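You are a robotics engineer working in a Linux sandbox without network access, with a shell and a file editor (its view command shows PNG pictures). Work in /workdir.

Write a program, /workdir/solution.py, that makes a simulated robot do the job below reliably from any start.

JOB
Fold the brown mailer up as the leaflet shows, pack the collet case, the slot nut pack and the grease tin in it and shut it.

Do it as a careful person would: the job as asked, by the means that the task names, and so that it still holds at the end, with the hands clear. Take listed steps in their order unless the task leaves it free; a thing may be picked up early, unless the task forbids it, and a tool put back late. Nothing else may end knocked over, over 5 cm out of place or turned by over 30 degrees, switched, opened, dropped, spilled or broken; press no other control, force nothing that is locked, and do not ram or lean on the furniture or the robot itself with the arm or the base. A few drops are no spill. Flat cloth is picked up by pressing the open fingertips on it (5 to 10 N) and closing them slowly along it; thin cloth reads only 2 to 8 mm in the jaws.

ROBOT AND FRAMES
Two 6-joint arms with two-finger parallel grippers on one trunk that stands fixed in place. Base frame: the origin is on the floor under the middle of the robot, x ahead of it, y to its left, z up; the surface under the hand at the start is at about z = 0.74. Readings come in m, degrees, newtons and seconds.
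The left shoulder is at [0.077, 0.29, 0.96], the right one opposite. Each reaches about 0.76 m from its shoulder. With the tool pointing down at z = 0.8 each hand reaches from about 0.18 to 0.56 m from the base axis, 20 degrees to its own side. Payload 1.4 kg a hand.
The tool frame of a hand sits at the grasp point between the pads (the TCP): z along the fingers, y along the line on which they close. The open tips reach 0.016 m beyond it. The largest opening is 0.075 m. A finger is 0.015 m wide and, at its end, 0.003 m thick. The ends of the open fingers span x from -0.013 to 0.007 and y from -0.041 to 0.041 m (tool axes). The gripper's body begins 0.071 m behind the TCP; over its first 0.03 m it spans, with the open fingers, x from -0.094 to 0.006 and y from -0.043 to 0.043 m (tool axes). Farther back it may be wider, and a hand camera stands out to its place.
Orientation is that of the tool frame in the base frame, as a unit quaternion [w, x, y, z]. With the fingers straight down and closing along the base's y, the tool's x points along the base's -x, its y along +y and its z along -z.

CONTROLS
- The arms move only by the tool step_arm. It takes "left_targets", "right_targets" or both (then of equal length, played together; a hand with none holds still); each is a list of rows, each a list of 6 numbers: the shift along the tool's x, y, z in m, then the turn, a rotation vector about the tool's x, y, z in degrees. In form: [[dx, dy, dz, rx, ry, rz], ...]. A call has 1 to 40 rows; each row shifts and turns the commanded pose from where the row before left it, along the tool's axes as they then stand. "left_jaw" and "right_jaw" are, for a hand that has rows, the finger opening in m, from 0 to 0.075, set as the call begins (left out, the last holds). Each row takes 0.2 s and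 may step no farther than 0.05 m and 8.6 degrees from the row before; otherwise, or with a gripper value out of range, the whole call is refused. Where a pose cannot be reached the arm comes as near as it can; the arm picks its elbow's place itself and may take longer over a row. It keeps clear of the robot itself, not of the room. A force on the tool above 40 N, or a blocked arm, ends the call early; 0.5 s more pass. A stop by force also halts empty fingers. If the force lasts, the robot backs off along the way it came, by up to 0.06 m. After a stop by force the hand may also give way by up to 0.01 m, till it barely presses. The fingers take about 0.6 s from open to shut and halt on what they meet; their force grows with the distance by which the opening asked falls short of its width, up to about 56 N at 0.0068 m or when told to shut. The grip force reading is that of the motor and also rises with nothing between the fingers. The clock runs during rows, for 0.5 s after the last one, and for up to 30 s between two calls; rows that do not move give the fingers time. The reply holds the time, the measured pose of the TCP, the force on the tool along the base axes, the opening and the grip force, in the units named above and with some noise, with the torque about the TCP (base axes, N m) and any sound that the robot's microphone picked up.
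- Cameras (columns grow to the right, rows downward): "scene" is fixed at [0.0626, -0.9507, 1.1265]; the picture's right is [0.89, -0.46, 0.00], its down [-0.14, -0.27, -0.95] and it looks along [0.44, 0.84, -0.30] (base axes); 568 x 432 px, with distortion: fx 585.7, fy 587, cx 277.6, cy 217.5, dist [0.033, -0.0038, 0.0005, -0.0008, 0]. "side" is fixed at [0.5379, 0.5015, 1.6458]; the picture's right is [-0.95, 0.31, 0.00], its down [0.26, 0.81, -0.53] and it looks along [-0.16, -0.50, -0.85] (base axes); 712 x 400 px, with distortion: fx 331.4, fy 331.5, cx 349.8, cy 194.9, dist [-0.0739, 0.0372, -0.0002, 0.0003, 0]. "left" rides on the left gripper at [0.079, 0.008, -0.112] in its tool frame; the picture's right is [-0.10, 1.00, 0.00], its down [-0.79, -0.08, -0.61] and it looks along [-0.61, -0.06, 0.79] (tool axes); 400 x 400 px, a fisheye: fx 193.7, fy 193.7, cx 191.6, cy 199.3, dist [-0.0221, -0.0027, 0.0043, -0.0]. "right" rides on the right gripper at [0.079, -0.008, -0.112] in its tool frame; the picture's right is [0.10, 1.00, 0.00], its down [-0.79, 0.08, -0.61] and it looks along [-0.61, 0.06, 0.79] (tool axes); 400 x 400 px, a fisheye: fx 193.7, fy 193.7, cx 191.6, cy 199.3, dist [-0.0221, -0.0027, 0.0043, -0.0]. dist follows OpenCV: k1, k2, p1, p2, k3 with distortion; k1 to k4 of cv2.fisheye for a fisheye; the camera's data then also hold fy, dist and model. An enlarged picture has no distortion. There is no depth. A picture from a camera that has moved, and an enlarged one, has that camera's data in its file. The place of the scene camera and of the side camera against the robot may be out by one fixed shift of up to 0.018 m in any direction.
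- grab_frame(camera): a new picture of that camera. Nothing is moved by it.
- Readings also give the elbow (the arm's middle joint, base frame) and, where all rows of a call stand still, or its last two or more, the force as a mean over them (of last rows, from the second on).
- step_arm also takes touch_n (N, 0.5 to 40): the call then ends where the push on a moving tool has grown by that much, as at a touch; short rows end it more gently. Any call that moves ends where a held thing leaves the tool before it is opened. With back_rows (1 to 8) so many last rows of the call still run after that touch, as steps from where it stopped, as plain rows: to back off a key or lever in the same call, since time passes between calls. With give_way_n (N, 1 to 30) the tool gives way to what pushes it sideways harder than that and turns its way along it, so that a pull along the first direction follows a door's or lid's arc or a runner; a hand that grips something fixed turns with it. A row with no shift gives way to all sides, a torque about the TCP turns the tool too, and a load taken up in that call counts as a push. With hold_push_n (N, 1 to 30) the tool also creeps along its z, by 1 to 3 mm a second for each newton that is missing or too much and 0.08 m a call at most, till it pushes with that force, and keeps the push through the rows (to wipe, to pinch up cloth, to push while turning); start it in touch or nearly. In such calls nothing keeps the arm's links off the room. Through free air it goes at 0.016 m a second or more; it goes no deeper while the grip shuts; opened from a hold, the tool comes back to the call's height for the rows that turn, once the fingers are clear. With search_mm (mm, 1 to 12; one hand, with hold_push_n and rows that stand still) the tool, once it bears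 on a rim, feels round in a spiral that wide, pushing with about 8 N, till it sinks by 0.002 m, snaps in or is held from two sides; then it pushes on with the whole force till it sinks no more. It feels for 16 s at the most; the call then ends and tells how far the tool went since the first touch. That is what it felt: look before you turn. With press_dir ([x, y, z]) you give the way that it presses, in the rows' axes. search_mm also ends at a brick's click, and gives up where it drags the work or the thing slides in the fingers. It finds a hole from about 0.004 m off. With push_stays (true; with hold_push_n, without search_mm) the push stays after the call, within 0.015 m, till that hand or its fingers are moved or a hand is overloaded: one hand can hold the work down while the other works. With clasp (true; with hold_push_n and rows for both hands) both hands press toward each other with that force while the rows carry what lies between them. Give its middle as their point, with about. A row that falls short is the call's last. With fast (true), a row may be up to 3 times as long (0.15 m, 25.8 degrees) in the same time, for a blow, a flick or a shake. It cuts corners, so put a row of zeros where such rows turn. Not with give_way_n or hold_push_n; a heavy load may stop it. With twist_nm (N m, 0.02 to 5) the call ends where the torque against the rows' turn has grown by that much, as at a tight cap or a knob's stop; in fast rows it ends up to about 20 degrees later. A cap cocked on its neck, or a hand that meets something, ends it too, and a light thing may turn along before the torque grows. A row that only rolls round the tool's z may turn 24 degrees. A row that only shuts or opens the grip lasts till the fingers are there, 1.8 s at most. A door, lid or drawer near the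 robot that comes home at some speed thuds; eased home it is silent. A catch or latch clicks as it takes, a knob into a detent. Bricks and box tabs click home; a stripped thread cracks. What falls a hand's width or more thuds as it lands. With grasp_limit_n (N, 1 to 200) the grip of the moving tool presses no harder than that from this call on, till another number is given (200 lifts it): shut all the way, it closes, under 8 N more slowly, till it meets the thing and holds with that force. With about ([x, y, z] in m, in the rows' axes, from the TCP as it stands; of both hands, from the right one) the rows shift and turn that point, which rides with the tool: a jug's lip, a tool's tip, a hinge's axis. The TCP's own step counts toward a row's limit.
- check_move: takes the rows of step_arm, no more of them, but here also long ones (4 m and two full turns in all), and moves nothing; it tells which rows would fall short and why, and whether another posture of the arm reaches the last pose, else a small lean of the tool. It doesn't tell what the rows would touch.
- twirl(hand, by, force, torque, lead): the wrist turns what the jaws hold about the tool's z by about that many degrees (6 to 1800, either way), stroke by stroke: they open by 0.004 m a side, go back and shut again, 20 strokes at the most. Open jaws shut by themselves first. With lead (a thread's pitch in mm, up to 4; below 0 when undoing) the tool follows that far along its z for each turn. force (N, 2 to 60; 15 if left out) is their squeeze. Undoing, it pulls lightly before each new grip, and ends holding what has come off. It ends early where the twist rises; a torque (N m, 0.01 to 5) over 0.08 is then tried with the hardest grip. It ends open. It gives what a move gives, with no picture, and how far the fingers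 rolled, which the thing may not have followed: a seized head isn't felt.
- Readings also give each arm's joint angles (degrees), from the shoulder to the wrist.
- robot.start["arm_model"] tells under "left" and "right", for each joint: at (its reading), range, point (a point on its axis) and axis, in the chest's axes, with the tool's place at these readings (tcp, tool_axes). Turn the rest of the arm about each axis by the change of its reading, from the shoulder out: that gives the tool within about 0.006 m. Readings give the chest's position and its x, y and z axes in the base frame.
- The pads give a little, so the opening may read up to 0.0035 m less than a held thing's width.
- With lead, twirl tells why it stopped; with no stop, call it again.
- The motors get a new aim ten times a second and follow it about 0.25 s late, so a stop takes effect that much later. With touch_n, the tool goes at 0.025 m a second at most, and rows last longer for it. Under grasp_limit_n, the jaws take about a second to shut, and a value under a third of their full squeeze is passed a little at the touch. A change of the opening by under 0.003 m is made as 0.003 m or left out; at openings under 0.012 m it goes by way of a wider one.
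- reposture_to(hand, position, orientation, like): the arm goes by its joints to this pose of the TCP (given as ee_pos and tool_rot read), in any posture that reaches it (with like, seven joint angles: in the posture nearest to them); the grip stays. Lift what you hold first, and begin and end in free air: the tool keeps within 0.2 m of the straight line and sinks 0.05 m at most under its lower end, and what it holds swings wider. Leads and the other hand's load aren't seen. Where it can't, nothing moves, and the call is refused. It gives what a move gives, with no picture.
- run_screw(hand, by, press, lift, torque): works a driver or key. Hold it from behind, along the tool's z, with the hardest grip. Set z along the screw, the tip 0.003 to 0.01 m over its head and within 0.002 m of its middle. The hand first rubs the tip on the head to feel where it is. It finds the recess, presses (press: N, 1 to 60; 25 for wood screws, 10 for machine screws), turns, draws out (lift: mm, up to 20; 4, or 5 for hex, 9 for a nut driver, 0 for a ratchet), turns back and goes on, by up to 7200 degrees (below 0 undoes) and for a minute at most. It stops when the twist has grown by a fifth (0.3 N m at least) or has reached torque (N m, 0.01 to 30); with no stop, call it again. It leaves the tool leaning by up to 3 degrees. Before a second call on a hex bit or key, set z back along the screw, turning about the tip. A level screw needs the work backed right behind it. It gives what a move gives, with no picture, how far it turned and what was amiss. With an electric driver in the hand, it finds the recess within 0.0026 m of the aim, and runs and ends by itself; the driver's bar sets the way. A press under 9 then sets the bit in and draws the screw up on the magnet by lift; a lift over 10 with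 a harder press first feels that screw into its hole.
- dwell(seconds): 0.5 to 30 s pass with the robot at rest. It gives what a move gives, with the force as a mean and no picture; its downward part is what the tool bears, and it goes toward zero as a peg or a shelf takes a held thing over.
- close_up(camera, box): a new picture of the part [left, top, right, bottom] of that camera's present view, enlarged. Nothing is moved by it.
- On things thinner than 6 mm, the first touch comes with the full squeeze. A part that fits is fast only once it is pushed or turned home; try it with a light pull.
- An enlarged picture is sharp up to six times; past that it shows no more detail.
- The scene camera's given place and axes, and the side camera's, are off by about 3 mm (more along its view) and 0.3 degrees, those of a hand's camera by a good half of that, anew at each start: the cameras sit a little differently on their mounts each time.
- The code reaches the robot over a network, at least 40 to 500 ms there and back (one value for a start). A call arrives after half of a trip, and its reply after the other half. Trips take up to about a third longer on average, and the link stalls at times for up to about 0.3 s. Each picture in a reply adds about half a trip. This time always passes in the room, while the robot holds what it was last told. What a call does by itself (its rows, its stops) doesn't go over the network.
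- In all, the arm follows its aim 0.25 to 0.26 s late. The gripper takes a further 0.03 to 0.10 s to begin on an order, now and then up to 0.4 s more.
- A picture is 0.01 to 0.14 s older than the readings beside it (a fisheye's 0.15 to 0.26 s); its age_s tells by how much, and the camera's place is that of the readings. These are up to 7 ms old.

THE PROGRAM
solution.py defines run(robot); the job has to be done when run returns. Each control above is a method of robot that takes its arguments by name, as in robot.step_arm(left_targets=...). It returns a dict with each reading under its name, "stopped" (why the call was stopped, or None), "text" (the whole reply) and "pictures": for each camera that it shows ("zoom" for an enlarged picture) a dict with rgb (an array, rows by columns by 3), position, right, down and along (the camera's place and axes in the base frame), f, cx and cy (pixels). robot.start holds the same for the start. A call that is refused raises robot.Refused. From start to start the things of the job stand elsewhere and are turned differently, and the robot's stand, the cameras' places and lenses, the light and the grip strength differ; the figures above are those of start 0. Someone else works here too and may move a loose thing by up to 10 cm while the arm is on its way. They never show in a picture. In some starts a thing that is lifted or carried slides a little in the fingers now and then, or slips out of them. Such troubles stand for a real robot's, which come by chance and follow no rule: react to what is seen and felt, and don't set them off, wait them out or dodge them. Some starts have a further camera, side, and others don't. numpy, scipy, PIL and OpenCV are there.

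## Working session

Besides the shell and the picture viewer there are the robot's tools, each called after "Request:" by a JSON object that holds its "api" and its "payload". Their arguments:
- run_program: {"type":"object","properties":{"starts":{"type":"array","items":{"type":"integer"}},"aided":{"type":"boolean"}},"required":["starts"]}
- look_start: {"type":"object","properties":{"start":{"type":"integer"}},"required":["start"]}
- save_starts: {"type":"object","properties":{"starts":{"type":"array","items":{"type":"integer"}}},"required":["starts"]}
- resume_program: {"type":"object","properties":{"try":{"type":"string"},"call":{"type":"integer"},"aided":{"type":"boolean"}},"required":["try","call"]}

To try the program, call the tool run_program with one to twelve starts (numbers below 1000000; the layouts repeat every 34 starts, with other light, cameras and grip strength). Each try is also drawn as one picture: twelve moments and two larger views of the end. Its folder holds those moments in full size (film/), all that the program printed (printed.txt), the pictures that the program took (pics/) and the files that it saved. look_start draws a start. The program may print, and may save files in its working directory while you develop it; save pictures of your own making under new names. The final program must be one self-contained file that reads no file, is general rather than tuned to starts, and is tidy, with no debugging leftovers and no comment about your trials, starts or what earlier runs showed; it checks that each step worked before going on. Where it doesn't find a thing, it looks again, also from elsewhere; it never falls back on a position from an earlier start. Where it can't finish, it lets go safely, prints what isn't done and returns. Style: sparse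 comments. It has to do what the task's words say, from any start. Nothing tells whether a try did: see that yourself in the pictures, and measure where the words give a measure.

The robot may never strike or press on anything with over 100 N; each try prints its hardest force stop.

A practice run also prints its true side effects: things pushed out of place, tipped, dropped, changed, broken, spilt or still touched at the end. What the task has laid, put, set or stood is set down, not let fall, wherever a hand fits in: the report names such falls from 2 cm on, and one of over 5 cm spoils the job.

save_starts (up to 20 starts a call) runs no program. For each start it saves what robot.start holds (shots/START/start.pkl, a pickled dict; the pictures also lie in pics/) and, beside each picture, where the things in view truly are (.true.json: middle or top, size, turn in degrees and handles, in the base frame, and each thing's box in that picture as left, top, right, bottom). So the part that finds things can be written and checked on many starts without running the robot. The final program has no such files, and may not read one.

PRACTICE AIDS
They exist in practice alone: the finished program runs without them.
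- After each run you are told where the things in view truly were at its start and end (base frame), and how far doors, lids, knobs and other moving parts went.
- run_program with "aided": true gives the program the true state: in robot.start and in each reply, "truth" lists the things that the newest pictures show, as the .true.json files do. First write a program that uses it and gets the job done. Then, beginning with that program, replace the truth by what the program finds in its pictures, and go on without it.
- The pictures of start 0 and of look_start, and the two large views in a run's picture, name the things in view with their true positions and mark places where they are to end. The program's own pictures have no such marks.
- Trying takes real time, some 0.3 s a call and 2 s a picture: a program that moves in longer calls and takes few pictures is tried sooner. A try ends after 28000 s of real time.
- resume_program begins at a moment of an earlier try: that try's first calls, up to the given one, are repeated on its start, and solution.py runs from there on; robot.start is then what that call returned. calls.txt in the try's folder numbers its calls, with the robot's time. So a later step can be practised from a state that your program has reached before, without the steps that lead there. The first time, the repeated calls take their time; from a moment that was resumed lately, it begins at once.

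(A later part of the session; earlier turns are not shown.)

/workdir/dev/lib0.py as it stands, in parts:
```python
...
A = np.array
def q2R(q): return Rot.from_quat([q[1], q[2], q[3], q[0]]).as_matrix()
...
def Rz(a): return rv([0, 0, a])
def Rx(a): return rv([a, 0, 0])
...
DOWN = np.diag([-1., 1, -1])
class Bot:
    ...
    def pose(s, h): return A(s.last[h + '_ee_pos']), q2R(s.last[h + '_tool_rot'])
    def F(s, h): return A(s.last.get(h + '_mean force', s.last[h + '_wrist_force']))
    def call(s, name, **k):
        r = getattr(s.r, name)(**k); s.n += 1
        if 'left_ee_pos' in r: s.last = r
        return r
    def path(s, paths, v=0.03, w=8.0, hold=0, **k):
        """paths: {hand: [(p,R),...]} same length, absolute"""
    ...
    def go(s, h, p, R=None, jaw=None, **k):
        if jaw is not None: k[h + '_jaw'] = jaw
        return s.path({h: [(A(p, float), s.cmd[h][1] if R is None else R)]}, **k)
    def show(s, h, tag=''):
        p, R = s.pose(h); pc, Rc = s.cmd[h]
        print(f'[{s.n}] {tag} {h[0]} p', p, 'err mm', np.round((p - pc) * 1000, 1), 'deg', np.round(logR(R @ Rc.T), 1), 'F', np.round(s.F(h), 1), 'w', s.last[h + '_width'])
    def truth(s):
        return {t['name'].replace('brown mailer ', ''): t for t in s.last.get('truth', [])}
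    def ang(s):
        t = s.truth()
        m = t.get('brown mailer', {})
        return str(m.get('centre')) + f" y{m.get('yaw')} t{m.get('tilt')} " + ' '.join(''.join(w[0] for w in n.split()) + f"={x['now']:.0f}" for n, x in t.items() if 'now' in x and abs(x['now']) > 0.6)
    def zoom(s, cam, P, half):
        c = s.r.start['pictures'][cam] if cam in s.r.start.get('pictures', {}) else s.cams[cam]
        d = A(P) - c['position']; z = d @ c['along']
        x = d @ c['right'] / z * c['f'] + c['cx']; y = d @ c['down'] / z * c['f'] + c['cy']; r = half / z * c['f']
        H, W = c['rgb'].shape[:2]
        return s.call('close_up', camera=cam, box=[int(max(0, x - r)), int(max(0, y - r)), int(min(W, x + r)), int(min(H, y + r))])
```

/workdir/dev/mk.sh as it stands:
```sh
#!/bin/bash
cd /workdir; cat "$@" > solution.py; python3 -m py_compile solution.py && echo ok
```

```bash
cd /workdir; head -14 runs/004_start0/printed.txt | cut -c1-200; cat > dev/mont.py <<'E'
import sys,glob
from PIL import Image, ImageDraw
# mont.py cols width files...
cols=int(sys.argv[1]); w=int(sys.argv[2]); fs=sys.argv[3:]
ims=[Image.open(f).convert('RGB') for f in fs]
ims=[i.resize((w,int(i.height*w/i.width)),Image.LANCZOS) for i in ims]
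rows=[ims[i:i+cols] for i in range(0,len(ims),cols)]
W=Image.new('RGB',(cols*w,sum(max(i.height for i in r) for r in rows))); y=0; k=0
for r in rows:
    for j,i in enumerate(r):
        ImageDraw.Draw(i).text((3,3),fs[k].split('/')[-1][:-4],fill=(255,255,0)); k+=1; W.paste(i,(j*w,y))
    y+=max(i.height for i in r)
W.save('/workdir/tmp/a.png'); print(W.size)
E
python3 dev/mont.py 3 568 runs/004_start0/pics/*zoom.png
```

```text
60.734081337401896
[1]  r p [ 0.3572 -0.4176  0.9022] err mm [-2.8  2.4  2.2] deg [-0.3  0.2 -0.1] F [-1.5  0.5 -0.4] w 0.075
[-22.4, 22.0, 0.0, 96.0, 62.0, 90.3, 6.9]
[3]  r p [ 0.3588 -0.4205  0.898 ] err mm [-1.2 -0.5 -2. ] deg [ 0.1  0.7 -0.8] F [ 1.9 -0.3 -0. ] w 0.075
[-14.4, 16.2, 0.0, 105.0, 59.6, 90.1, -74.2]
[5]  r p [ 0.3586 -0.4203  0.8974] err mm [-1.4 -0.3 -2.6] deg [ 0.1  0.7 -0.5] F [ 0.8 -0.4 -0. ] w 0.0
[-14.3, 16.1, 0.0, 105.3, 59.4, 90.1, -74.6]
[7]  r p [ 0.3594 -0.4186  0.9015] err mm [-0.6  1.4  1.5] deg [-0.2 -0.4  0.9] F [-1.4  0.5 -0.4] w 0.0
[-17.2, 20.5, 0.0, 98.4, 60.7, 90.1, -33.8]
[9]  r p [ 0.3603 -0.4185  0.8985] err mm [ 0.3  1.5 -1.5] deg [0.2 0.8 0.7] F [ 1.3 -0.7  0.1] w 0.04
[-28.2, 18.5, 0.0, 101.7, 60.6, 90.2, 60.3]
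t: 19.7
left_ee_pos: [0.3029, 0.1378, 1.011]
left_tool_rot: [-0.007, 0.001, 1.0, 0.012]
(1704, 868)
```

View /workdir/tmp/a.png

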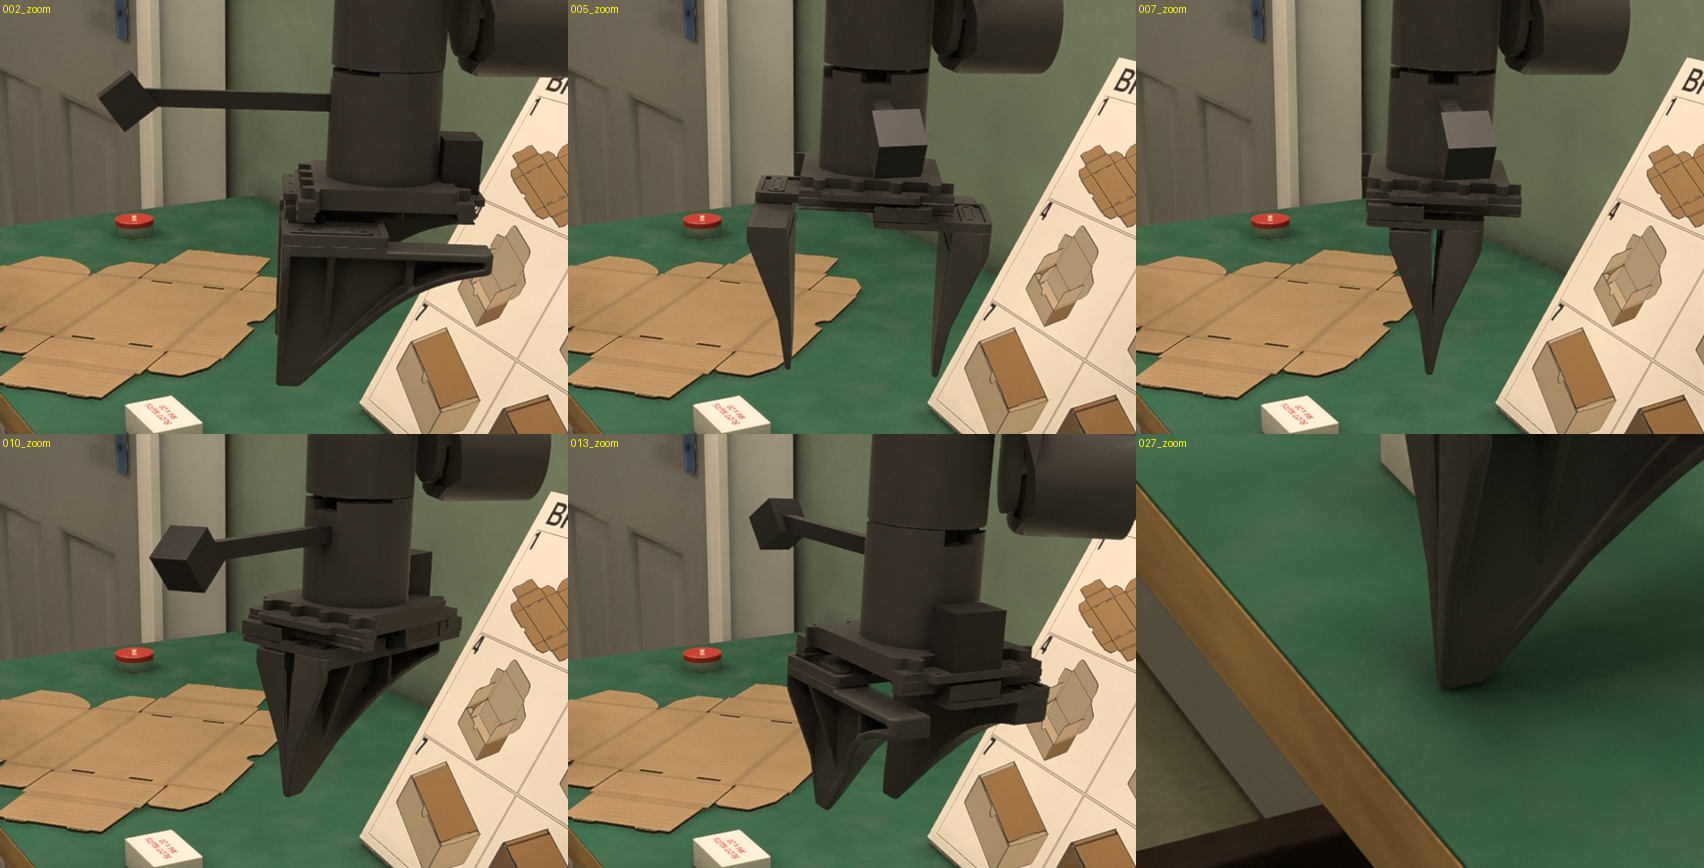

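```bash
cd /workdir; cat >> dev/lib0.py <<'E'
    def frame(s):
        m = s.truth()['brown mailer']; s.c = A([m['centre'][0], m['centre'][1], 0.74]); s.B = Rz(m['yaw'])
    def W(s, u, v, z): return s.c + s.B @ A([u, v, z]) / 1000
    def loc(s, h, t):
        p, R = s.pose(h); return np.round(s.B.T @ (p + R @ t - s.c) * 1000, 1)
    def tip(s, h, P, R, t, **k): return s.go(h, s.W(*P) - R @ t, R, **k)
def ori(z, x):
    z = A(z, float); z /= np.linalg.norm(z); x = A(x, float); x -= z * (x @ z); x /= np.linalg.norm(x)
    return np.c_[x, np.cross(z, x), z]
TIP = A([0, 0, .016])
E
cat > dev/e2.py <<'E'
def run(robot):
    b = Bot(robot); b.frame(); print(b.ang())
    Rr = Rx(25) @ DOWN
    b.tip('right', (20, 0, 40), Rr, TIP, jaw=0)
    b.tip('right', (20, 0, -15), Rr, TIP, v=0.01, hold=2); b.show('right'); print(b.loc('right', TIP))
    h = 'left'; R = Rx(-15) @ DOWN; t = A([0, .0375, .016])
    def st(tag): print(tag, b.loc(h, t), np.round(b.F(h), 1), b.ang())
    b.tip(h, (-220, 0, 30), R, t, jaw=0.075, hold=2); st('above')
    for z in (5, 0, -3): b.tip(h, (-220, 0, z), R, t, hold=2); st('down')
    for u in (-210, -204, -200, -196): b.tip(h, (u, 0, -3), R, t, hold=2); st('in')
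    b.zoom('side', b.W(-200, 0, 10), 0.07)
    for z in (2, 6, 10, 15, 20, 30): b.tip(h, (-196, 0, z), R, t, hold=2); st('up')
    b.zoom('side', b.W(-200, 0, 10), 0.07)
    for u, z in ((-180, 30), (-160, 35), (-140, 40)): b.tip(h, (u, 0, z), R, t, hold=2); st('push')
    b.zoom('side', b.W(-150, 0, 30), 0.12)
    b.tip(h, (-260, 0, 40), R, t, hold=2); st('off')
    b.call('dwell', seconds=5); st('later')
    b.zoom('side', b.W(-150, 0, 30), 0.12)
E
dev/mk.sh dev/lib0.py dev/e2.py
```

```text
ok
```

Request:
{"api": "run_program", "payload": {"starts": [9], "aided": true}}

```text
start 9: the program ran to its end; ended at 38 s after 25 calls; force stops 0; side effects: mailer is still touched; picture: runs/005_start9/film.png
truly, at the start (base frame, m): brown mailer middle [0.358, 0.008, 0.741], turned -91.0 degrees; collet case middle [0.331, -0.247, 0.75], turned 106.0 degrees; brown mailer inside top [0.362, 0.008, 0.743], turned -91.0 degrees; slot nut pack middle [0.457, -0.354, 0.751], turned -76.0 degrees; grease tin middle [0.347, 0.286, 0.749], turned -118.0 degrees; brown mailer right inner wall middle [0.354, -0.171, 0.741], turned to 0.0 degrees (shut 90.0, open 0.0); brown mailer right wall top middle [0.354, -0.142, 0.741], turned to 0.0 degrees (shut 90.0, open 0.0); brown mailer left front ear middle [0.281, 0.123, 0.741], turned to -0.0 degrees (shut 90.0, open 0.0); brown mailer left outer wall middle [0.361, 0.128, 0.741], turned to -0.0 degrees (shut 90.0, open 0.0); brown mailer left wall top middle [0.361, 0.158, 0.741], turned to 0.0 degrees (shut 90.0, open 0.0); brown mailer right outer wall middle [0.355, -0.112, 0.741], turned to -0.0 degrees (shut 90.0, open 0.0); brown mailer left inner wall middle [0.362, 0.187, 0.741], turned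 to 0.0 degrees (shut 90.0, open 0.0); brown mailer front wall middle [0.278, 0.01, 0.741], turned to 0.0 degrees (shut 90.0, open 0.0); brown mailer right front ear middle [0.276, -0.104, 0.741], turned to -0.0 degrees (shut 90.0, open 0.0); brown mailer right back ear middle [0.434, -0.107, 0.741], turned to 0.0 degrees (shut 90.0, open 0.0); brown mailer left back ear middle [0.44, 0.12, 0.741], turned to 0.0 degrees (shut 90.0, open 0.0)
truly, at the end (base frame, m): brown mailer middle [0.358, 0.008, 0.741], turned -91.0 degrees; collet case middle [0.331, -0.247, 0.75], turned 106.0 degrees; brown mailer inside top [0.362, 0.008, 0.743], turned -91.0 degrees; slot nut pack middle [0.457, -0.354, 0.751], turned -76.0 degrees; grease tin middle [0.347, 0.286, 0.749], turned -118.0 degrees; brown mailer left inner wall middle [0.362, 0.187, 0.743], turned to 0.8 degrees (shut 90.0, open 0.0); brown mailer back wall middle [0.438, 0.007, 0.741], turned to 0.0 degrees (shut 90.0, open 0.0); brown mailer right outer wall middle [0.355, -0.112, 0.741], turned to 0.0 degrees (shut 90.0, open 0.0); brown mailer front wall middle [0.278, 0.01, 0.741], turned to 0.0 degrees (shut 90.0, open 0.0); brown mailer left wall top middle [0.361, 0.158, 0.742], turned to 1.1 degrees (shut 90.0, open 0.0); brown mailer right back ear middle [0.434, -0.107, 0.741], turned to 0.0 degrees (shut 90.0, open 0.0); brown mailer right front ear middle [0.276, -0.103, 0.742], turned to 0.0 degrees (shut 90.0, open 0.0); brown mailer right wall top middle [0.354, -0.141, 0.742], turned to -0.0 degrees (shut 90.0, open 0.0); brown mailer left outer wall middle [0.361, 0.128, 0.742], turned to 0.5 degrees (shut 90.0, open 0.0); brown mailer left back ear middle [0.44, 0.12, 0.742], turned to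 0.0 degrees (shut 90.0, open 0.0); brown mailer right inner wall middle [0.354, -0.171, 0.742], turned to -0.0 degrees (shut 90.0, open 0.0)
truly, parts that move: brown mailer right inner wall turns from 90 (shut) to 0 (open) degrees: 0 at the start, 0 to 0 on the way, -0 at the end; brown mailer right wall top turns from 90 (shut) to 0 (open) degrees: 0 at the start, 0 to 0 on the way, -0 at the end; brown mailer left front ear turns from 90 (shut) to 0 (open) degrees: -0 at the start, -0 to -0 on the way, 0 at the end; brown mailer left outer wall turns from 90 (shut) to 0 (open) degrees: -0 at the start, -0 to 2.3 on the way, 0.5 at the end; brown mailer left wall top turns from 90 (shut) to 0 (open) degrees: 0 at the start, 0 to 1.1 on the way, 1.1 at the end; brown mailer right outer wall turns from 90 (shut) to 0 (open) degrees: -0 at the start, -0 to -0 on the way, 0 at the end; brown mailer left inner wall turns from 90 (shut) to 0 (open) degrees: 0 at the start, 0 to 0.8 on the way, 0.8 at the end; brown mailer front wall turns from 90 (shut) to 0 (open) degrees: 0 at the start, 0 to 0 on the way, 0 at the end
[0.358, 0.008, 0.741] y-91.0 t0 
[2]  r p [ 0.3621 -0.0181  0.761 ] err mm [ 4.4  0.7 21.5] deg [ 0.5 -0.4 -0.2] F [-0.7 -4.1  9.6] w 0.0
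[19.1  4.6  6.6]
above [-220.     1.5   34. ] [ 0.3 -0.4  0.4] [0.358, 0.008, 0.741] y-91.0 t0 
down [-219.9    1.6    9.9] [-0.2 -0.   0.2] [0.358, 0.008, 0.741] y-91.0 t0 
down [-220.     2.     5.4] [-0.1  0.2  0.5] [0.358, 0.008, 0.741] y-91.0 t0 
down [-220.     1.9    1.8] [ 0.1 -0.   0.6] [0.358, 0.008, 0.741] y-91.0 t0 
in [-213.3    0.5    0.8] [-0.7  0.2  0.9] [0.358, 0.008, 0.741] y-91.0 t0 
in [-207.    -0.9    0.5] [-0.6  0.4  0.1] [0.358, 0.008, 0.741] y-91.0 t0 
in [-202.8   -2.4    0.5] [-0.6  0.2  0.3] [0.358, 0.008, 0.741] y-91.0 t0 
in [-201.1   -3.3    0.1] [-1.4  1.3  0.6] [0.358, 0.008, 0.741] y-91.0 t0 
up [-201.    -3.3    0.4] [-0.5  1.4 -0.1] [0.358, 0.008, 0.741] y-91.0 t0 
up [-201.    -3.2    1.6] [-0.5  1.3 -0.4] [0.358, 0.008, 0.741] y-91.0 t0 
up [-201.1   -3.3    2.2] [ 0.6  1.1 -1. ] [0.358, 0.008, 0.741] y-91.0 t0 low=1
up [-201.    -3.2    6.2] [-0.2  0.7 -0.9] [0.358, 0.008, 0.741] y-91.0 t0 lwt=1 low=2
up [-200.9   -3.7   12.4] [ 0.5  0.  -1.1] [0.358, 0.008, 0.741] y-91.0 t0 liw=1 lwt=1
up [-201.2   -4.1   21.8] [ 0.3  0.1 -1.3] [0.358, 0.008, 0.741] y-91.0 t0 liw=1 lwt=1
push [-183.3   -2.7   25.1] [-0.5  0.1 -0.4] [0.358, 0.008, 0.741] y-91.0 t0 lwt=1 liw=1
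push [-163.3   -0.3   31. ] [-0.8  0.7 -0.4] [0.358, 0.008, 0.741] y-91.0 t0 lwt=1 liw=1
push [-141.5   -0.4   37.7] [-1.   0.5  0. ] [0.358, 0.008, 0.741] y-91.0 t0 lwt=1 liw=1
off [-259.6    2.3   34.9] [ 1.6 -0.2 -0.5] [0.358, 0.008, 0.741] y-91.0 t0 liw=1 lwt=1
later [-259.7    2.    35. ] [ 1.  -0.  -0.4] [0.358, 0.008, 0.741] y-91.0 t0 liw=1 lwt=1
```

```bash
cd /workdir; cat > dev/e2.py <<'E'
def run(robot):
    b = Bot(robot); b.frame(); print(b.ang())
    Rr = Rx(25) @ DOWN
    b.tip('right', (20, 0, 40), Rr, TIP, jaw=0)
    b.tip('right', (20, 0, -15), Rr, TIP, v=0.01, hold=2); b.show('right'); print(b.loc('right', TIP))
    h = 'left'; R = Rx(-15) @ DOWN; t = A([0, .0375, .016])
    def st(tag): print(tag, b.loc(h, t), np.round(b.F(h), 1), b.ang()[22:])
    b.tip(h, (-220, 0, 30), R, t, jaw=0.075, hold=2)
    for z in (-4,): b.tip(h, (-220, 0, z), R, t, hold=2); st('down')
    for u in (-196, -185, -178): b.tip(h, (u, 0, -4), R, t, hold=2); st('in')
    b.zoom('side', b.W(-200, 0, 10), 0.07)
    for z in (2, 6, 10, 15, 20, 30): b.tip(h, (-178, 0, z), R, t, hold=2); st('up')
    b.zoom('side', b.W(-200, 0, 10), 0.07)
    for u, z in ((-160, 35), (-140, 40)): b.tip(h, (u, 0, z), R, t, hold=2); st('push')
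    b.zoom('side', b.W(-150, 0, 30), 0.12)
    b.tip(h, (-260, 0, 40), R, t, hold=2); st('off')
    b.call('dwell', seconds=5); st('later')
    b.zoom('side', b.W(-150, 0, 30), 0.12)
E
dev/mk.sh dev/lib0.py dev/e2.py
```

```text
ok
```

Request:
{"api": "run_program", "payload": {"starts": [9], "aided": true}}

```text
start 9: the program ran to its end; ended at 33 s after 21 calls; force stops 0; side effects: mailer is still touched; picture: runs/006_start9/film.png
truly, at the start (base frame, m): brown mailer middle [0.358, 0.008, 0.741], turned -91.0 degrees; collet case middle [0.331, -0.247, 0.75], turned 106.0 degrees; brown mailer inside top [0.362, 0.008, 0.743], turned -91.0 degrees; slot nut pack middle [0.457, -0.354, 0.751], turned -76.0 degrees; grease tin middle [0.347, 0.286, 0.749], turned -118.0 degrees; brown mailer right inner wall middle [0.354, -0.171, 0.741], turned to 0.0 degrees (shut 90.0, open 0.0); brown mailer right wall top middle [0.354, -0.142, 0.741], turned to 0.0 degrees (shut 90.0, open 0.0); brown mailer left front ear middle [0.281, 0.123, 0.741], turned to -0.0 degrees (shut 90.0, open 0.0); brown mailer left outer wall middle [0.361, 0.128, 0.741], turned to -0.0 degrees (shut 90.0, open 0.0); brown mailer left wall top middle [0.361, 0.158, 0.741], turned to 0.0 degrees (shut 90.0, open 0.0); brown mailer right outer wall middle [0.355, -0.112, 0.741], turned to -0.0 degrees (shut 90.0, open 0.0); brown mailer left inner wall middle [0.362, 0.187, 0.741], turned to 0.0 degrees (shut 90.0, open 0.0); brown mailer front wall middle [0.278, 0.01, 0.741], turned to 0.0 degrees (shut 90.0, open 0.0); brown mailer right front ear middle [0.276, -0.104, 0.741], turned to -0.0 degrees (shut 90.0, open 0.0); brown mailer right back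 ear middle [0.434, -0.107, 0.741], turned to 0.0 degrees (shut 90.0, open 0.0); brown mailer left back ear middle [0.44, 0.12, 0.741], turned to 0.0 degrees (shut 90.0, open 0.0)
truly, at the end (base frame, m): brown mailer middle [0.358, 0.008, 0.741], turned -91.0 degrees; collet case middle [0.331, -0.247, 0.75], turned 106.0 degrees; brown mailer inside top [0.362, 0.008, 0.743], turned -91.0 degrees; slot nut pack middle [0.457, -0.354, 0.751], turned -76.0 degrees; grease tin middle [0.347, 0.286, 0.749], turned -118.0 degrees; brown mailer left inner wall middle [0.362, 0.187, 0.747], turned to 7.8 degrees (shut 90.0, open 0.0); brown mailer back wall middle [0.438, 0.006, 0.741], turned to 0.0 degrees (shut 90.0, open 0.0); brown mailer right outer wall middle [0.355, -0.112, 0.741], turned to 0.0 degrees (shut 90.0, open 0.0); brown mailer front wall middle [0.278, 0.01, 0.741], turned to 0.0 degrees (shut 90.0, open 0.0); brown mailer left wall top middle [0.361, 0.158, 0.742], turned to 2.9 degrees (shut 90.0, open 0.0); brown mailer right back ear middle [0.434, -0.107, 0.741], turned to 0.0 degrees (shut 90.0, open 0.0); brown mailer right front ear middle [0.276, -0.104, 0.742], turned to 0.0 degrees (shut 90.0, open 0.0); brown mailer right wall top middle [0.355, -0.142, 0.742], turned to -0.0 degrees (shut 90.0, open 0.0); brown mailer left outer wall middle [0.36, 0.128, 0.742], turned to 0.1 degrees (shut 90.0, open 0.0); brown mailer left front ear middle [0.281, 0.123, 0.742], turned to 0.0 degrees (shut 90.0, open 0.0); brown mailer right inner wall middle [0.354, -0.171, 0.742], turned to -0.0 degrees (shut 90.0, open 0.0)
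truly, parts that move: brown mailer right inner wall turns from 90 (shut) to 0 (open) degrees: 0 at the start, 0 to 0 on the way, -0 at the end; brown mailer right wall top turns from 90 (shut) to 0 (open) degrees: 0 at the start, 0 to 0 on the way, -0 at the end; brown mailer left front ear turns from 90 (shut) to 0 (open) degrees: -0 at the start, -0 to -0 on the way, 0 at the end; brown mailer left outer wall turns from 90 (shut) to 0 (open) degrees: -0 at the start, -0 to 6.7 on the way, 0.1 at the end; brown mailer left wall top turns from 90 (shut) to 0 (open) degrees: 0 at the start, 0 to 17.1 on the way, 2.9 at the end; brown mailer right outer wall turns from 90 (shut) to 0 (open) degrees: -0 at the start, -0 to -0 on the way, 0 at the end; brown mailer left inner wall turns from 90 (shut) to 0 (open) degrees: 0 at the start, 0 to 24.9 on the way, 7.8 at the end; brown mailer front wall turns from 90 (shut) to 0 (open) degrees: 0 at the start, 0 to 0 on the way, 0 at the end
[0.358, 0.008, 0.741] y-91.0 t0 
[2]  r p [ 0.3618 -0.0182  0.761 ] err mm [ 4.1  0.6 21.5] deg [ 0.9 -0.2 -0. ] F [-0.9 -4.2  9.9] w 0.0
[19.1  4.2  6.6]
down [-219.7    2.3    1.5] [-0.2 -0.1  0.7] y-91.0 t0 
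in [-200.9   -1.9   -0.3] [-1.3  1.2  1. ] y-91.0 t0 
in [-199.7   -2.2   -0.5] [-1.4  3.9  1.4] y-91.0 t0 
in [-199.3   -2.2   -0.5] [-1.5  5.2  3.1] y-91.0 t0 
up [-199.2   -2.     0.2] [-0.4  5.3 -0.7] y-91.0 t0 
up [-199.3   -2.1    1.1] [ 0.   4.6 -0.8] y-91.0 t0 low=1
up [-199.3   -2.1    2.3] [ 0.5  4.9 -0.7] y-91.0 t0 low=1
up [-199.3   -2.2    6.1] [ 0.4  3.6 -0.9] y-91.0 t0 lwt=1 low=2
up [-199.1   -2.2   10.8] [ 0.4  3.3 -1.1] y-91.0 t0 liw=2 lwt=2 low=4
up [-197.7   -2.2   21. ] [ 0.5  3.1 -1. ] y-91.0 t0 liw=4 lwt=4 low=7
push [-193.5   -2.2   27.3] [0.4 7.2 1. ] y-91.0 t0 liw=10 lwt=10 low=5
push [-184.8   -2.5   36.1] [0.3 8.9 3.6] y-91.0 t0 liw=25 lwt=17
off [-259.9   -0.2   34.7] [ 1.1 -0.  -0.4] y-91.0 t0 liw=8 lwt=3
later [-259.9   -0.5   34.7] [ 0.9 -0.  -0.4] y-91.0 t0 liw=8 lwt=3
```

```bash
cd /workdir; python3 dev/mont.py 2 712 runs/006_start9/pics/*zoom.png
```

```text
(1424, 796)
```

View /workdir/tmp/a.png

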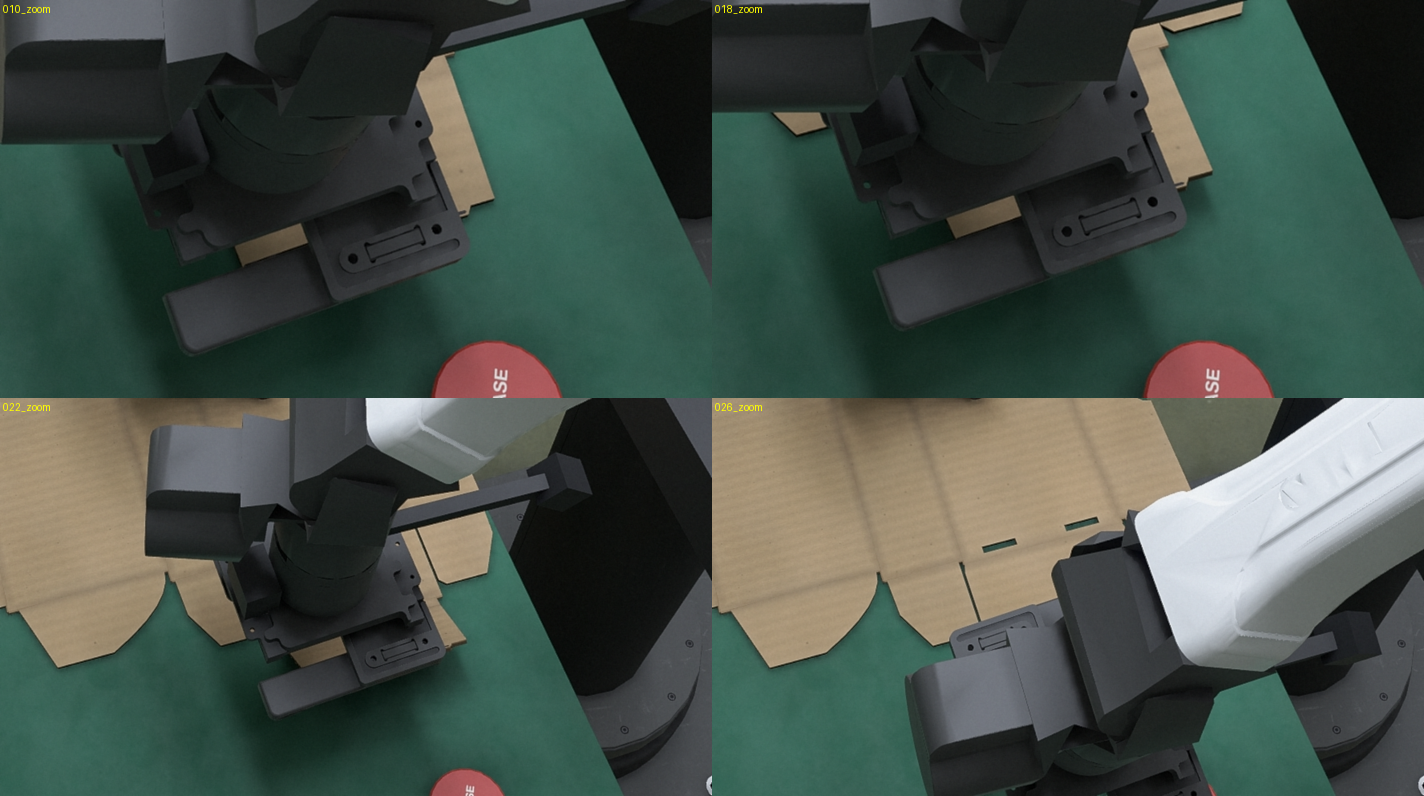

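```bash
cd /workdir; cat > tmp/k.py <<'E'
import pickle,numpy as np
from scipy.spatial.transform import Rotation as Rot
np.set_printoptions(precision=4,suppress=True)
def fk(m,q):
    T=np.eye(4); pts=[];axs=[]
    for i in range(7):
        a=np.array(m['axis'][i]);p=np.array(m['point'][i])
        pts.append(T[:3,:3]@p+T[:3,3]);axs.append(T[:3,:3]@a)
        R=Rot.from_rotvec(a*np.radians(q[i]-m['at'][i])).as_matrix()
        M=np.eye(4);M[:3,:3]=R;M[:3,3]=p-R@p;T=T@M
    return T[:3,:3]@m['tcp']+T[:3,3],T[:3,:3]@np.array(m['tool_axes']).T,np.array(pts),np.array(axs)
for s in (0,5):
  d=pickle.load(open(f'shots/{s}/start.pkl','rb'))
  for h in ('left','right'):
    p,R,pts,axs=fk(d['arm_model'][h],[0,0,0,90,0,90,0])
    print(h,p,R.T.round(3).tolist());print(np.c_[pts,axs][[0,1,3,4,5,6]])
  print(d['chest position'])
  break
for s in range(34):
  d=pickle.load(open(f'shots/{s}/start.pkl','rb')); print(s,d['chest position'][2],d['left_ee_pos'],d['right_ee_pos'],d['pictures']['scene']['position'],d['pictures']['scene']['f'],d['pictures']['side']['position'],d['pictures']['side']['f'],d['pictures']['left']['f']) if s%3==0 else 0
E
python3 tmp/k.py
cat > dev/e2.py <<'E'
def run(robot):
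    b = Bot(robot); b.frame(); print(b.ang())
    Rr = Rx(30) @ DOWN
    b.tip('right', (60, 20, 40), Rr, TIP, jaw=0)
    b.tip('right', (60, 20, -22), Rr, TIP, v=0.01, hold=2); b.show('right'); print(b.loc('right', TIP))
    h = 'left'
    R = b.B @ Rx(15) @ Rz(90) @ Rz(-90) @ ori([0, 0, -1], [1, 0, 0]); t = A([0, .0375, .016])
    R = b.B @ Rx(15) @ ori([0, 0, -1], [1, 0, 0])
    def st(tag): print(tag, b.loc(h, t), np.round(b.B.T @ b.F(h), 1), b.ang()[22:])
    u = -50
    b.tip(h, (u, -120, 30), R, t, jaw=0.075, hold=2); b.show(h); print(b.last['left_joint angles'])
    b.tip(h, (u, -120, -4), R, t, hold=2); st('down')
    b.tip(h, (u, -97, -4), R, t, hold=2); st('in')
    for a in (10, 20, 30, 45, 60):
        b.tip(h, (u, -54 - 43 * np.cos(np.radians(a)), 3 + 48 * np.sin(np.radians(a))), R, t, hold=2); st(f'arc{a}')
    b.call('grab_frame', camera='right')
    b.tip(h, (u, -130, 50), R, t, hold=2); st('off')
    t = A([0, .003, .016])
    b.tip(h, (u, -130, 70), R, t, jaw=0, hold=2)
    b.tip(h, (u, -130, 25), R, t, hold=2)
    for amax in (80, 95, 110, 125, 140):
        pts = [(b.W(u, -54 - 38 * np.cos(np.radians(a)), 3 + 38 * np.sin(np.radians(a))) - R @ t, R) for a in np.arange(30, amax + 1, 5)]
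        b.path({h: pts}, hold=2); st(f'arc{amax}')
        b.path({h: pts[::-1]}, hold=2); st('back')
    b.call('grab_frame', camera='right')
    b.call('dwell', seconds=20); st('later')
E
dev/mk.sh dev/lib0.py dev/e2.py
```

```text
left [0.5653 0.3001 0.2801] [[0.0, -0.0, -1.0], [0.0, 1.0, -0.0], [1.0, 0.0, 0.0]]
[[ 0.06    0.3    -0.0409  0.      0.     -1.    ]
 [ 0.08    0.3     0.     -0.      1.      0.    ]
 [ 0.08    0.3     0.264  -0.      1.     -0.    ]
 [ 0.3249  0.3     0.324  -0.      1.     -0.    ]
 [ 0.3989  0.3     0.3636 -0.0001 -0.      1.    ]
 [ 0.4343  0.3     0.3241 -1.     -0.     -0.0001]]
right [ 0.5654 -0.3     0.28  ] [[-0.0, 0.0, -1.0], [-0.0, 1.0, 0.0], [1.0, 0.0, -0.0]]
[[ 0.06   -0.3    -0.0409  0.      0.      1.    ]
 [ 0.08   -0.3     0.     -0.      1.      0.    ]
 [ 0.08   -0.2999  0.264  -0.      1.      0.    ]
 [ 0.325  -0.3     0.324  -0.      1.      0.    ]
 [ 0.399  -0.3     0.3635 -0.0001  0.     -1.    ]
 [ 0.4343 -0.3     0.324   1.      0.0001 -0.0001]]
[-0.0002, -0.0, 0.9599]
0 0.9599 [0.3028, 0.1376, 1.011] [0.3067, -0.1331, 0.9532] [ 0.0626 -0.9507  1.1265] 585.7 [0.5379 0.5015 1.6458] 331.4 193.7
3 0.9603 [0.3233, 0.0816, 0.954] [0.3052, -0.2487, 1.0019] [ 0.1055 -1.3255  1.3843] 585.7 [ 0.6152 -0.7138  1.6596] 310.0 193.7
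6 0.9598 [0.2723, -0.0203, 0.9545] [0.3063, -0.248, 1.0251] [ 0.3531 -1.1648  1.1686] 512.6 [ 0.0581 -0.8375  1.6478] 417.7 193.7
9 0.96 [0.3182, 0.1004, 0.9532] [0.3506, -0.1814, 0.9525] [ 0.2116 -0.9647  1.2808] 550.4 [0.5631 0.4766 1.5919] 387.9 193.7
12 0.9601 [0.3049, 0.1418, 0.9849] [0.2659, -0.4625, 0.9521] [-0.2132 -1.2379  1.1524] 585.7 [ 0.2154 -0.6374  1.7046] 369.7 193.7
15 0.9601 [0.2752, 0.0111, 0.9541] [0.3183, -0.2362, 0.9923] [ 0.0364 -1.1147  1.1526] 519.8 [-0.2738 -1.0191  1.791 ] 505.7 193.7
18 0.9602 [0.2917, 0.1631, 1.0204] [0.2583, -0.087, 0.9962] [-0.0758 -0.848   1.0585] 483.3 [-0.238  -1.3182  1.8312] 505.7 193.7
21 0.96 [0.3094, 0.1249, 0.9525] [0.3066, -0.1308, 1.001] [ 0.2388 -0.9615  1.2547] 523.1 [-0.11   -1.4131  1.8352] 505.7 193.7
24 0.96 [0.3114, 0.1238, 0.9531] [0.3337, -0.5169, 0.9531] [-0.0247  0.6867  1.0605] 585.7 [ 0.1041 -0.6065  1.6851] 457.9 193.7
27 0.96 [0.3266, 0.2231, 0.983] [0.2623, -0.0736, 1.0046] [ 0.1632 -1.0003  1.1071] 585.7 [-0.2669  0.8942  2.2518] 505.7 193.7
30 0.9602 [0.2627, 0.0734, 0.9841] [0.3418, -0.1977, 0.9519] [-0.0203 -0.9105  1.2173] 571.5 [0.4113 0.4868 1.5356] 375.3 193.7
33 0.96 [0.3495, 0.2642, 0.987] [0.2692, -0.0668, 0.9872] [-0.0899 -0.9378  1.2152] 527.1 [-0.1965 -1.4704  1.8361] 505.7 193.7
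ok
```

Request:
{"api": "run_program", "payload": {"starts": [9], "aided": true}}

```text
start 9: the program ran to its end; ended at 89 s after 26 calls; force stops 0; side effects: mailer is still touched; picture: runs/007_start9/film.png
truly, at the start (base frame, m): brown mailer middle [0.358, 0.008, 0.741], turned -91.0 degrees; collet case middle [0.331, -0.247, 0.75], turned 106.0 degrees; brown mailer inside top [0.362, 0.008, 0.743], turned -91.0 degrees; slot nut pack middle [0.457, -0.354, 0.751], turned -76.0 degrees; grease tin middle [0.347, 0.286, 0.749], turned -118.0 degrees; brown mailer right inner wall middle [0.354, -0.171, 0.741], turned to 0.0 degrees (shut 90.0, open 0.0); brown mailer right wall top middle [0.354, -0.142, 0.741], turned to 0.0 degrees (shut 90.0, open 0.0); brown mailer left front ear middle [0.281, 0.123, 0.741], turned to -0.0 degrees (shut 90.0, open 0.0); brown mailer left outer wall middle [0.361, 0.128, 0.741], turned to -0.0 degrees (shut 90.0, open 0.0); brown mailer left wall top middle [0.361, 0.158, 0.741], turned to 0.0 degrees (shut 90.0, open 0.0); brown mailer right outer wall middle [0.355, -0.112, 0.741], turned to -0.0 degrees (shut 90.0, open 0.0); brown mailer left inner wall middle [0.362, 0.187, 0.741], turned to 0.0 degrees (shut 90.0, open 0.0); brown mailer front wall middle [0.278, 0.01, 0.741], turned to 0.0 degrees (shut 90.0, open 0.0); brown mailer right front ear middle [0.276, -0.104, 0.741], turned to -0.0 degrees (shut 90.0, open 0.0); brown mailer right back ear middle [0.434, -0.107, 0.741], turned to 0.0 degrees (shut 90.0, open 0.0); brown mailer left back ear middle [0.44, 0.12, 0.741], turned to 0.0 degrees (shut 90.0, open 0.0)
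truly, at the end (base frame, m): brown mailer middle [0.358, 0.01, 0.741], turned -91.0 degrees; collet case middle [0.331, -0.247, 0.75], turned 106.0 degrees; brown mailer inside top [0.362, 0.01, 0.743], turned -91.0 degrees; slot nut pack middle [0.457, -0.354, 0.751], turned -76.0 degrees; grease tin middle [0.347, 0.286, 0.749], turned -118.0 degrees; brown mailer right outer wall middle [0.356, -0.11, 0.742], turned to 0.0 degrees (shut 90.0, open 0.0); brown mailer right back ear middle [0.435, -0.105, 0.742], turned to 0.0 degrees (shut 90.0, open 0.0); brown mailer left front ear middle [0.281, 0.125, 0.742], turned to -0.0 degrees (shut 90.0, open 0.0); brown mailer front wall middle [0.278, 0.012, 0.742], turned to 0.0 degrees (shut 90.0, open 0.0); brown mailer right wall top middle [0.355, -0.14, 0.742], turned to -0.0 degrees (shut 90.0, open 0.0); brown mailer left outer wall middle [0.361, 0.13, 0.742], turned to 0.0 degrees (shut 90.0, open 0.0); brown mailer back wall middle [0.439, 0.009, 0.741], turned to 0.0 degrees (shut 90.0, open 0.0); brown mailer right inner wall middle [0.354, -0.169, 0.742], turned to -0.0 degrees (shut 90.0, open 0.0); brown mailer left wall top middle [0.361, 0.16, 0.742], turned to -0.0 degrees (shut 90.0, open 0.0); brown mailer right front ear middle [0.277, -0.101, 0.742], turned to 0.0 degrees (shut 90.0, open 0.0); brown mailer left inner wall middle [0.362, 0.189, 0.742], turned to -0.0 degrees (shut 90.0, open 0.0)
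truly, parts that move: brown mailer right inner wall turns from 90 (shut) to 0 (open) degrees: 0 at the start, 0 to 0 on the way, -0 at the end; brown mailer right wall top turns from 90 (shut) to 0 (open) degrees: 0 at the start, 0 to 0 on the way, -0 at the end; brown mailer left front ear turns from 90 (shut) to 0 (open) degrees: -0 at the start, -0 to -0 on the way, -0 at the end; brown mailer left outer wall turns from 90 (shut) to 0 (open) degrees: -0 at the start, -0 to -0 on the way, 0 at the end; brown mailer left wall top turns from 90 (shut) to 0 (open) degrees: 0 at the start, 0 to 0 on the way, -0 at the end; brown mailer right outer wall turns from 90 (shut) to 0 (open) degrees: -0 at the start, -0 to -0 on the way, 0 at the end; brown mailer left inner wall turns from 90 (shut) to 0 (open) degrees: 0 at the start, 0 to 0 on the way, -0 at the end; brown mailer front wall turns from 90 (shut) to 0 (open) degrees: 0 at the start, 0 to 0 on the way, 0 at the end
[0.358, 0.008, 0.741] y-91.0 t0 
[2]  r p [ 0.3811 -0.061   0.7597] err mm [ 4.2 -0.7 27.8] deg [ 1.4  0.4 -0.2] F [-2.2 -6.8 13.7] w 0.0
[60.2 24.1  6. ]
[3]  l p [0.2804 0.0665 0.8228] err mm [ 9.4  7.  27.6] deg [  1.1   2.  -14.2] F [ 0.9 -0.3  0.3] w 0.075
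[43.2, 9.0, 0.0, 134.9, 25.1, 96.8, 117.3]
down [ -64.6 -111.6   27.2] [-0.1  0.3  0.7] y-91.0 t0 
in [-60.3 -94.3  22.8] [-0.6 -1.2  0.2] y-91.0 t0 
arc10 [-63.2 -95.6  30.4] [ 0.4 -0.4 -1.2] y-91.0 t0 
arc20 [-60.9 -92.7  39.3] [ 0.3 -0.1 -0.9] y-91.0 t0 
arc30 [-60.1 -89.5  46. ] [ 0.1  0.1 -1.1] y-91.0 t0 
arc45 [-58.2 -81.3  56.1] [ 0.5 -0.2 -0.8] y-91.0 t0 
arc60 [-54.8 -71.2  65.8] [-0.4 -1.  -0.3] y-91.0 t0 
off [ -68.6 -118.2   74.2] [ 0.6  1.1 -0.1] y-91.0 t0 
arc80 [-44.3 -21.3  53. ] [-0.6 -1.   0.2] y-91.0 t0 
back [-55.  -45.7  33.2] [0.4 0.9 0.3] y-91.0 t0 
arc95 [-42.4 -11.4  54. ] [-0.7 -1.3  0.1] y-91.0 t0 
back [-54.4 -47.6  31.2] [0.4 1.1 0. ] y-91.0 t0 
arc110 [-39.9  -1.8  51.4] [-0.5 -1.5  0.2] y-91.0 t0 
back [-54.4 -47.1  32. ] [0.4 0.8 0.1] y-91.0 t0 
arc125 [-39.2   3.8  46.5] [-0.4 -1.2  0.2] y-91.0 t0 
back [-52.8 -47.8  32.9] [ 0.4  0.6 -0.3] y-91.0 t0 
arc140 [-39.1   9.   38.2] [-0.4 -1.4  0.5] -91.0 t0 
back [-54.8 -46.3  32.6] [0.2 0.8 0.1] -91.0 t0 
later [-54.6 -47.8  32.5] [ 0.3  0.6 -0.2] -91.0 t0
```

```bash
cd /workdir; cat >> dev/lib0.py <<'E'
LO = A([-148, -88, 2, -88, 2, -118.]); HI = A([173, 118, 175, 88, 178, 118.])
R0 = A([[0, 0, 1.], [0, 1, 0], [-1, 0, 0]])
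def ik(h, p, R):
    sg = 1 if h == 'left' else -1
    w = p - R @ A([.044, 0, .1665]) - A([.06, .3 * sg, .96])
    az = np.arctan2(w[1], w[0]); M = Rz(-np.degrees(az)) @ R @ R0.T
    side = np.arcsin(np.clip(M[1, 0], -1, 1)); pitch = np.arctan2(-M[2, 0], M[0, 0]); roll = np.arctan2(-M[1, 2], M[1, 1])
    r = np.hypot(w[0], w[1]) - .02 - .074 * np.cos(pitch); z = w[2] + .074 * np.sin(pitch)
    l1, l2, off = .264, np.hypot(.245, .06), np.arctan2(.06, .245)
    c = (r * r + z * z - l1 * l1 - l2 * l2) / (2 * l1 * l2)
    if abs(c) > 1: return None
    e = np.arccos(c); q2 = np.arctan2(r, z) - np.arctan2(l2 * np.sin(e), l1 + l2 * np.cos(e)); q3 = e + off
    return np.degrees([-sg * az, q2, q3, pitch - q2 - q3 + np.pi / 2, np.pi / 2 + sg * side, -sg * roll])
def margin(h, p, R):
    q = ik(h, p, R)
    return -99 if q is None else min((q - LO).min(), (HI - q).min())
E
python3 - <<'E'
import sys; sys.path.insert(0,'dev')
from lib0 import *
for s in (0,12,24):
  d=pickle.load(open(f'shots/{s}/start.pkl','rb'))
  for h in ('left','right'): print(ik(h,A(d[h+'_ee_pos']),q2R(d[h+'_tool_rot'])).round(1),d[h+'_joint angles'])
E
sed -i 's/R = b.B @ Rx(15) @ ori(\[0, 0, -1\], \[1, 0, 0\])/R = b.B @ Rx(15) @ ori([0, 0, -1], [-1, 0, 0]); t = A([0, -.0375, .016])/; s/t = A(\[0, .003, .016\])/t = A([0, .003, .016])/' dev/e2.py
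python3 - <<'E'
import sys; sys.path.insert(0,'dev')
from lib0 import *
print(Rx(15) @ ori([0, 0, -1], [-1, 0, 0]))
E
dev/mk.sh dev/lib0.py dev/e2.py
```

```text
[29.9 14.3 81.4 85.5 90.7 29.8] [29.9, 14.4, 0.0, 81.4, 85.5, 90.7, 29.8]
[29.5 13.4 95.6 70.3 89.2 29.5] [29.5, 13.3, 0.0, 95.7, 70.2, 89.3, 29.5]
[29.1 12.  89.9 77.5 90.7 28.8] [29.0, 12.0, 0.0, 90.0, 77.4, 90.6, 28.8]
[-32.7   6.5 104.2  69.8  90.6 -32.5] [-32.7, 6.5, 0.0, 104.2, 69.8, 90.6, -32.5]
[30.8 15.2 93.3 70.7 90.  30.6] [30.8, 15.2, 0.0, 93.3, 70.7, 89.9, 30.6]
[-34.1  24.1  81.3  73.4  90.6 -33.8] [-34.2, 24.1, 0.0, 81.3, 73.5, 90.5, -33.9]
[[-1.      0.      0.    ]
 [ 0.      0.9659  0.2588]
 [ 0.      0.2588 -0.9659]]
ok
```

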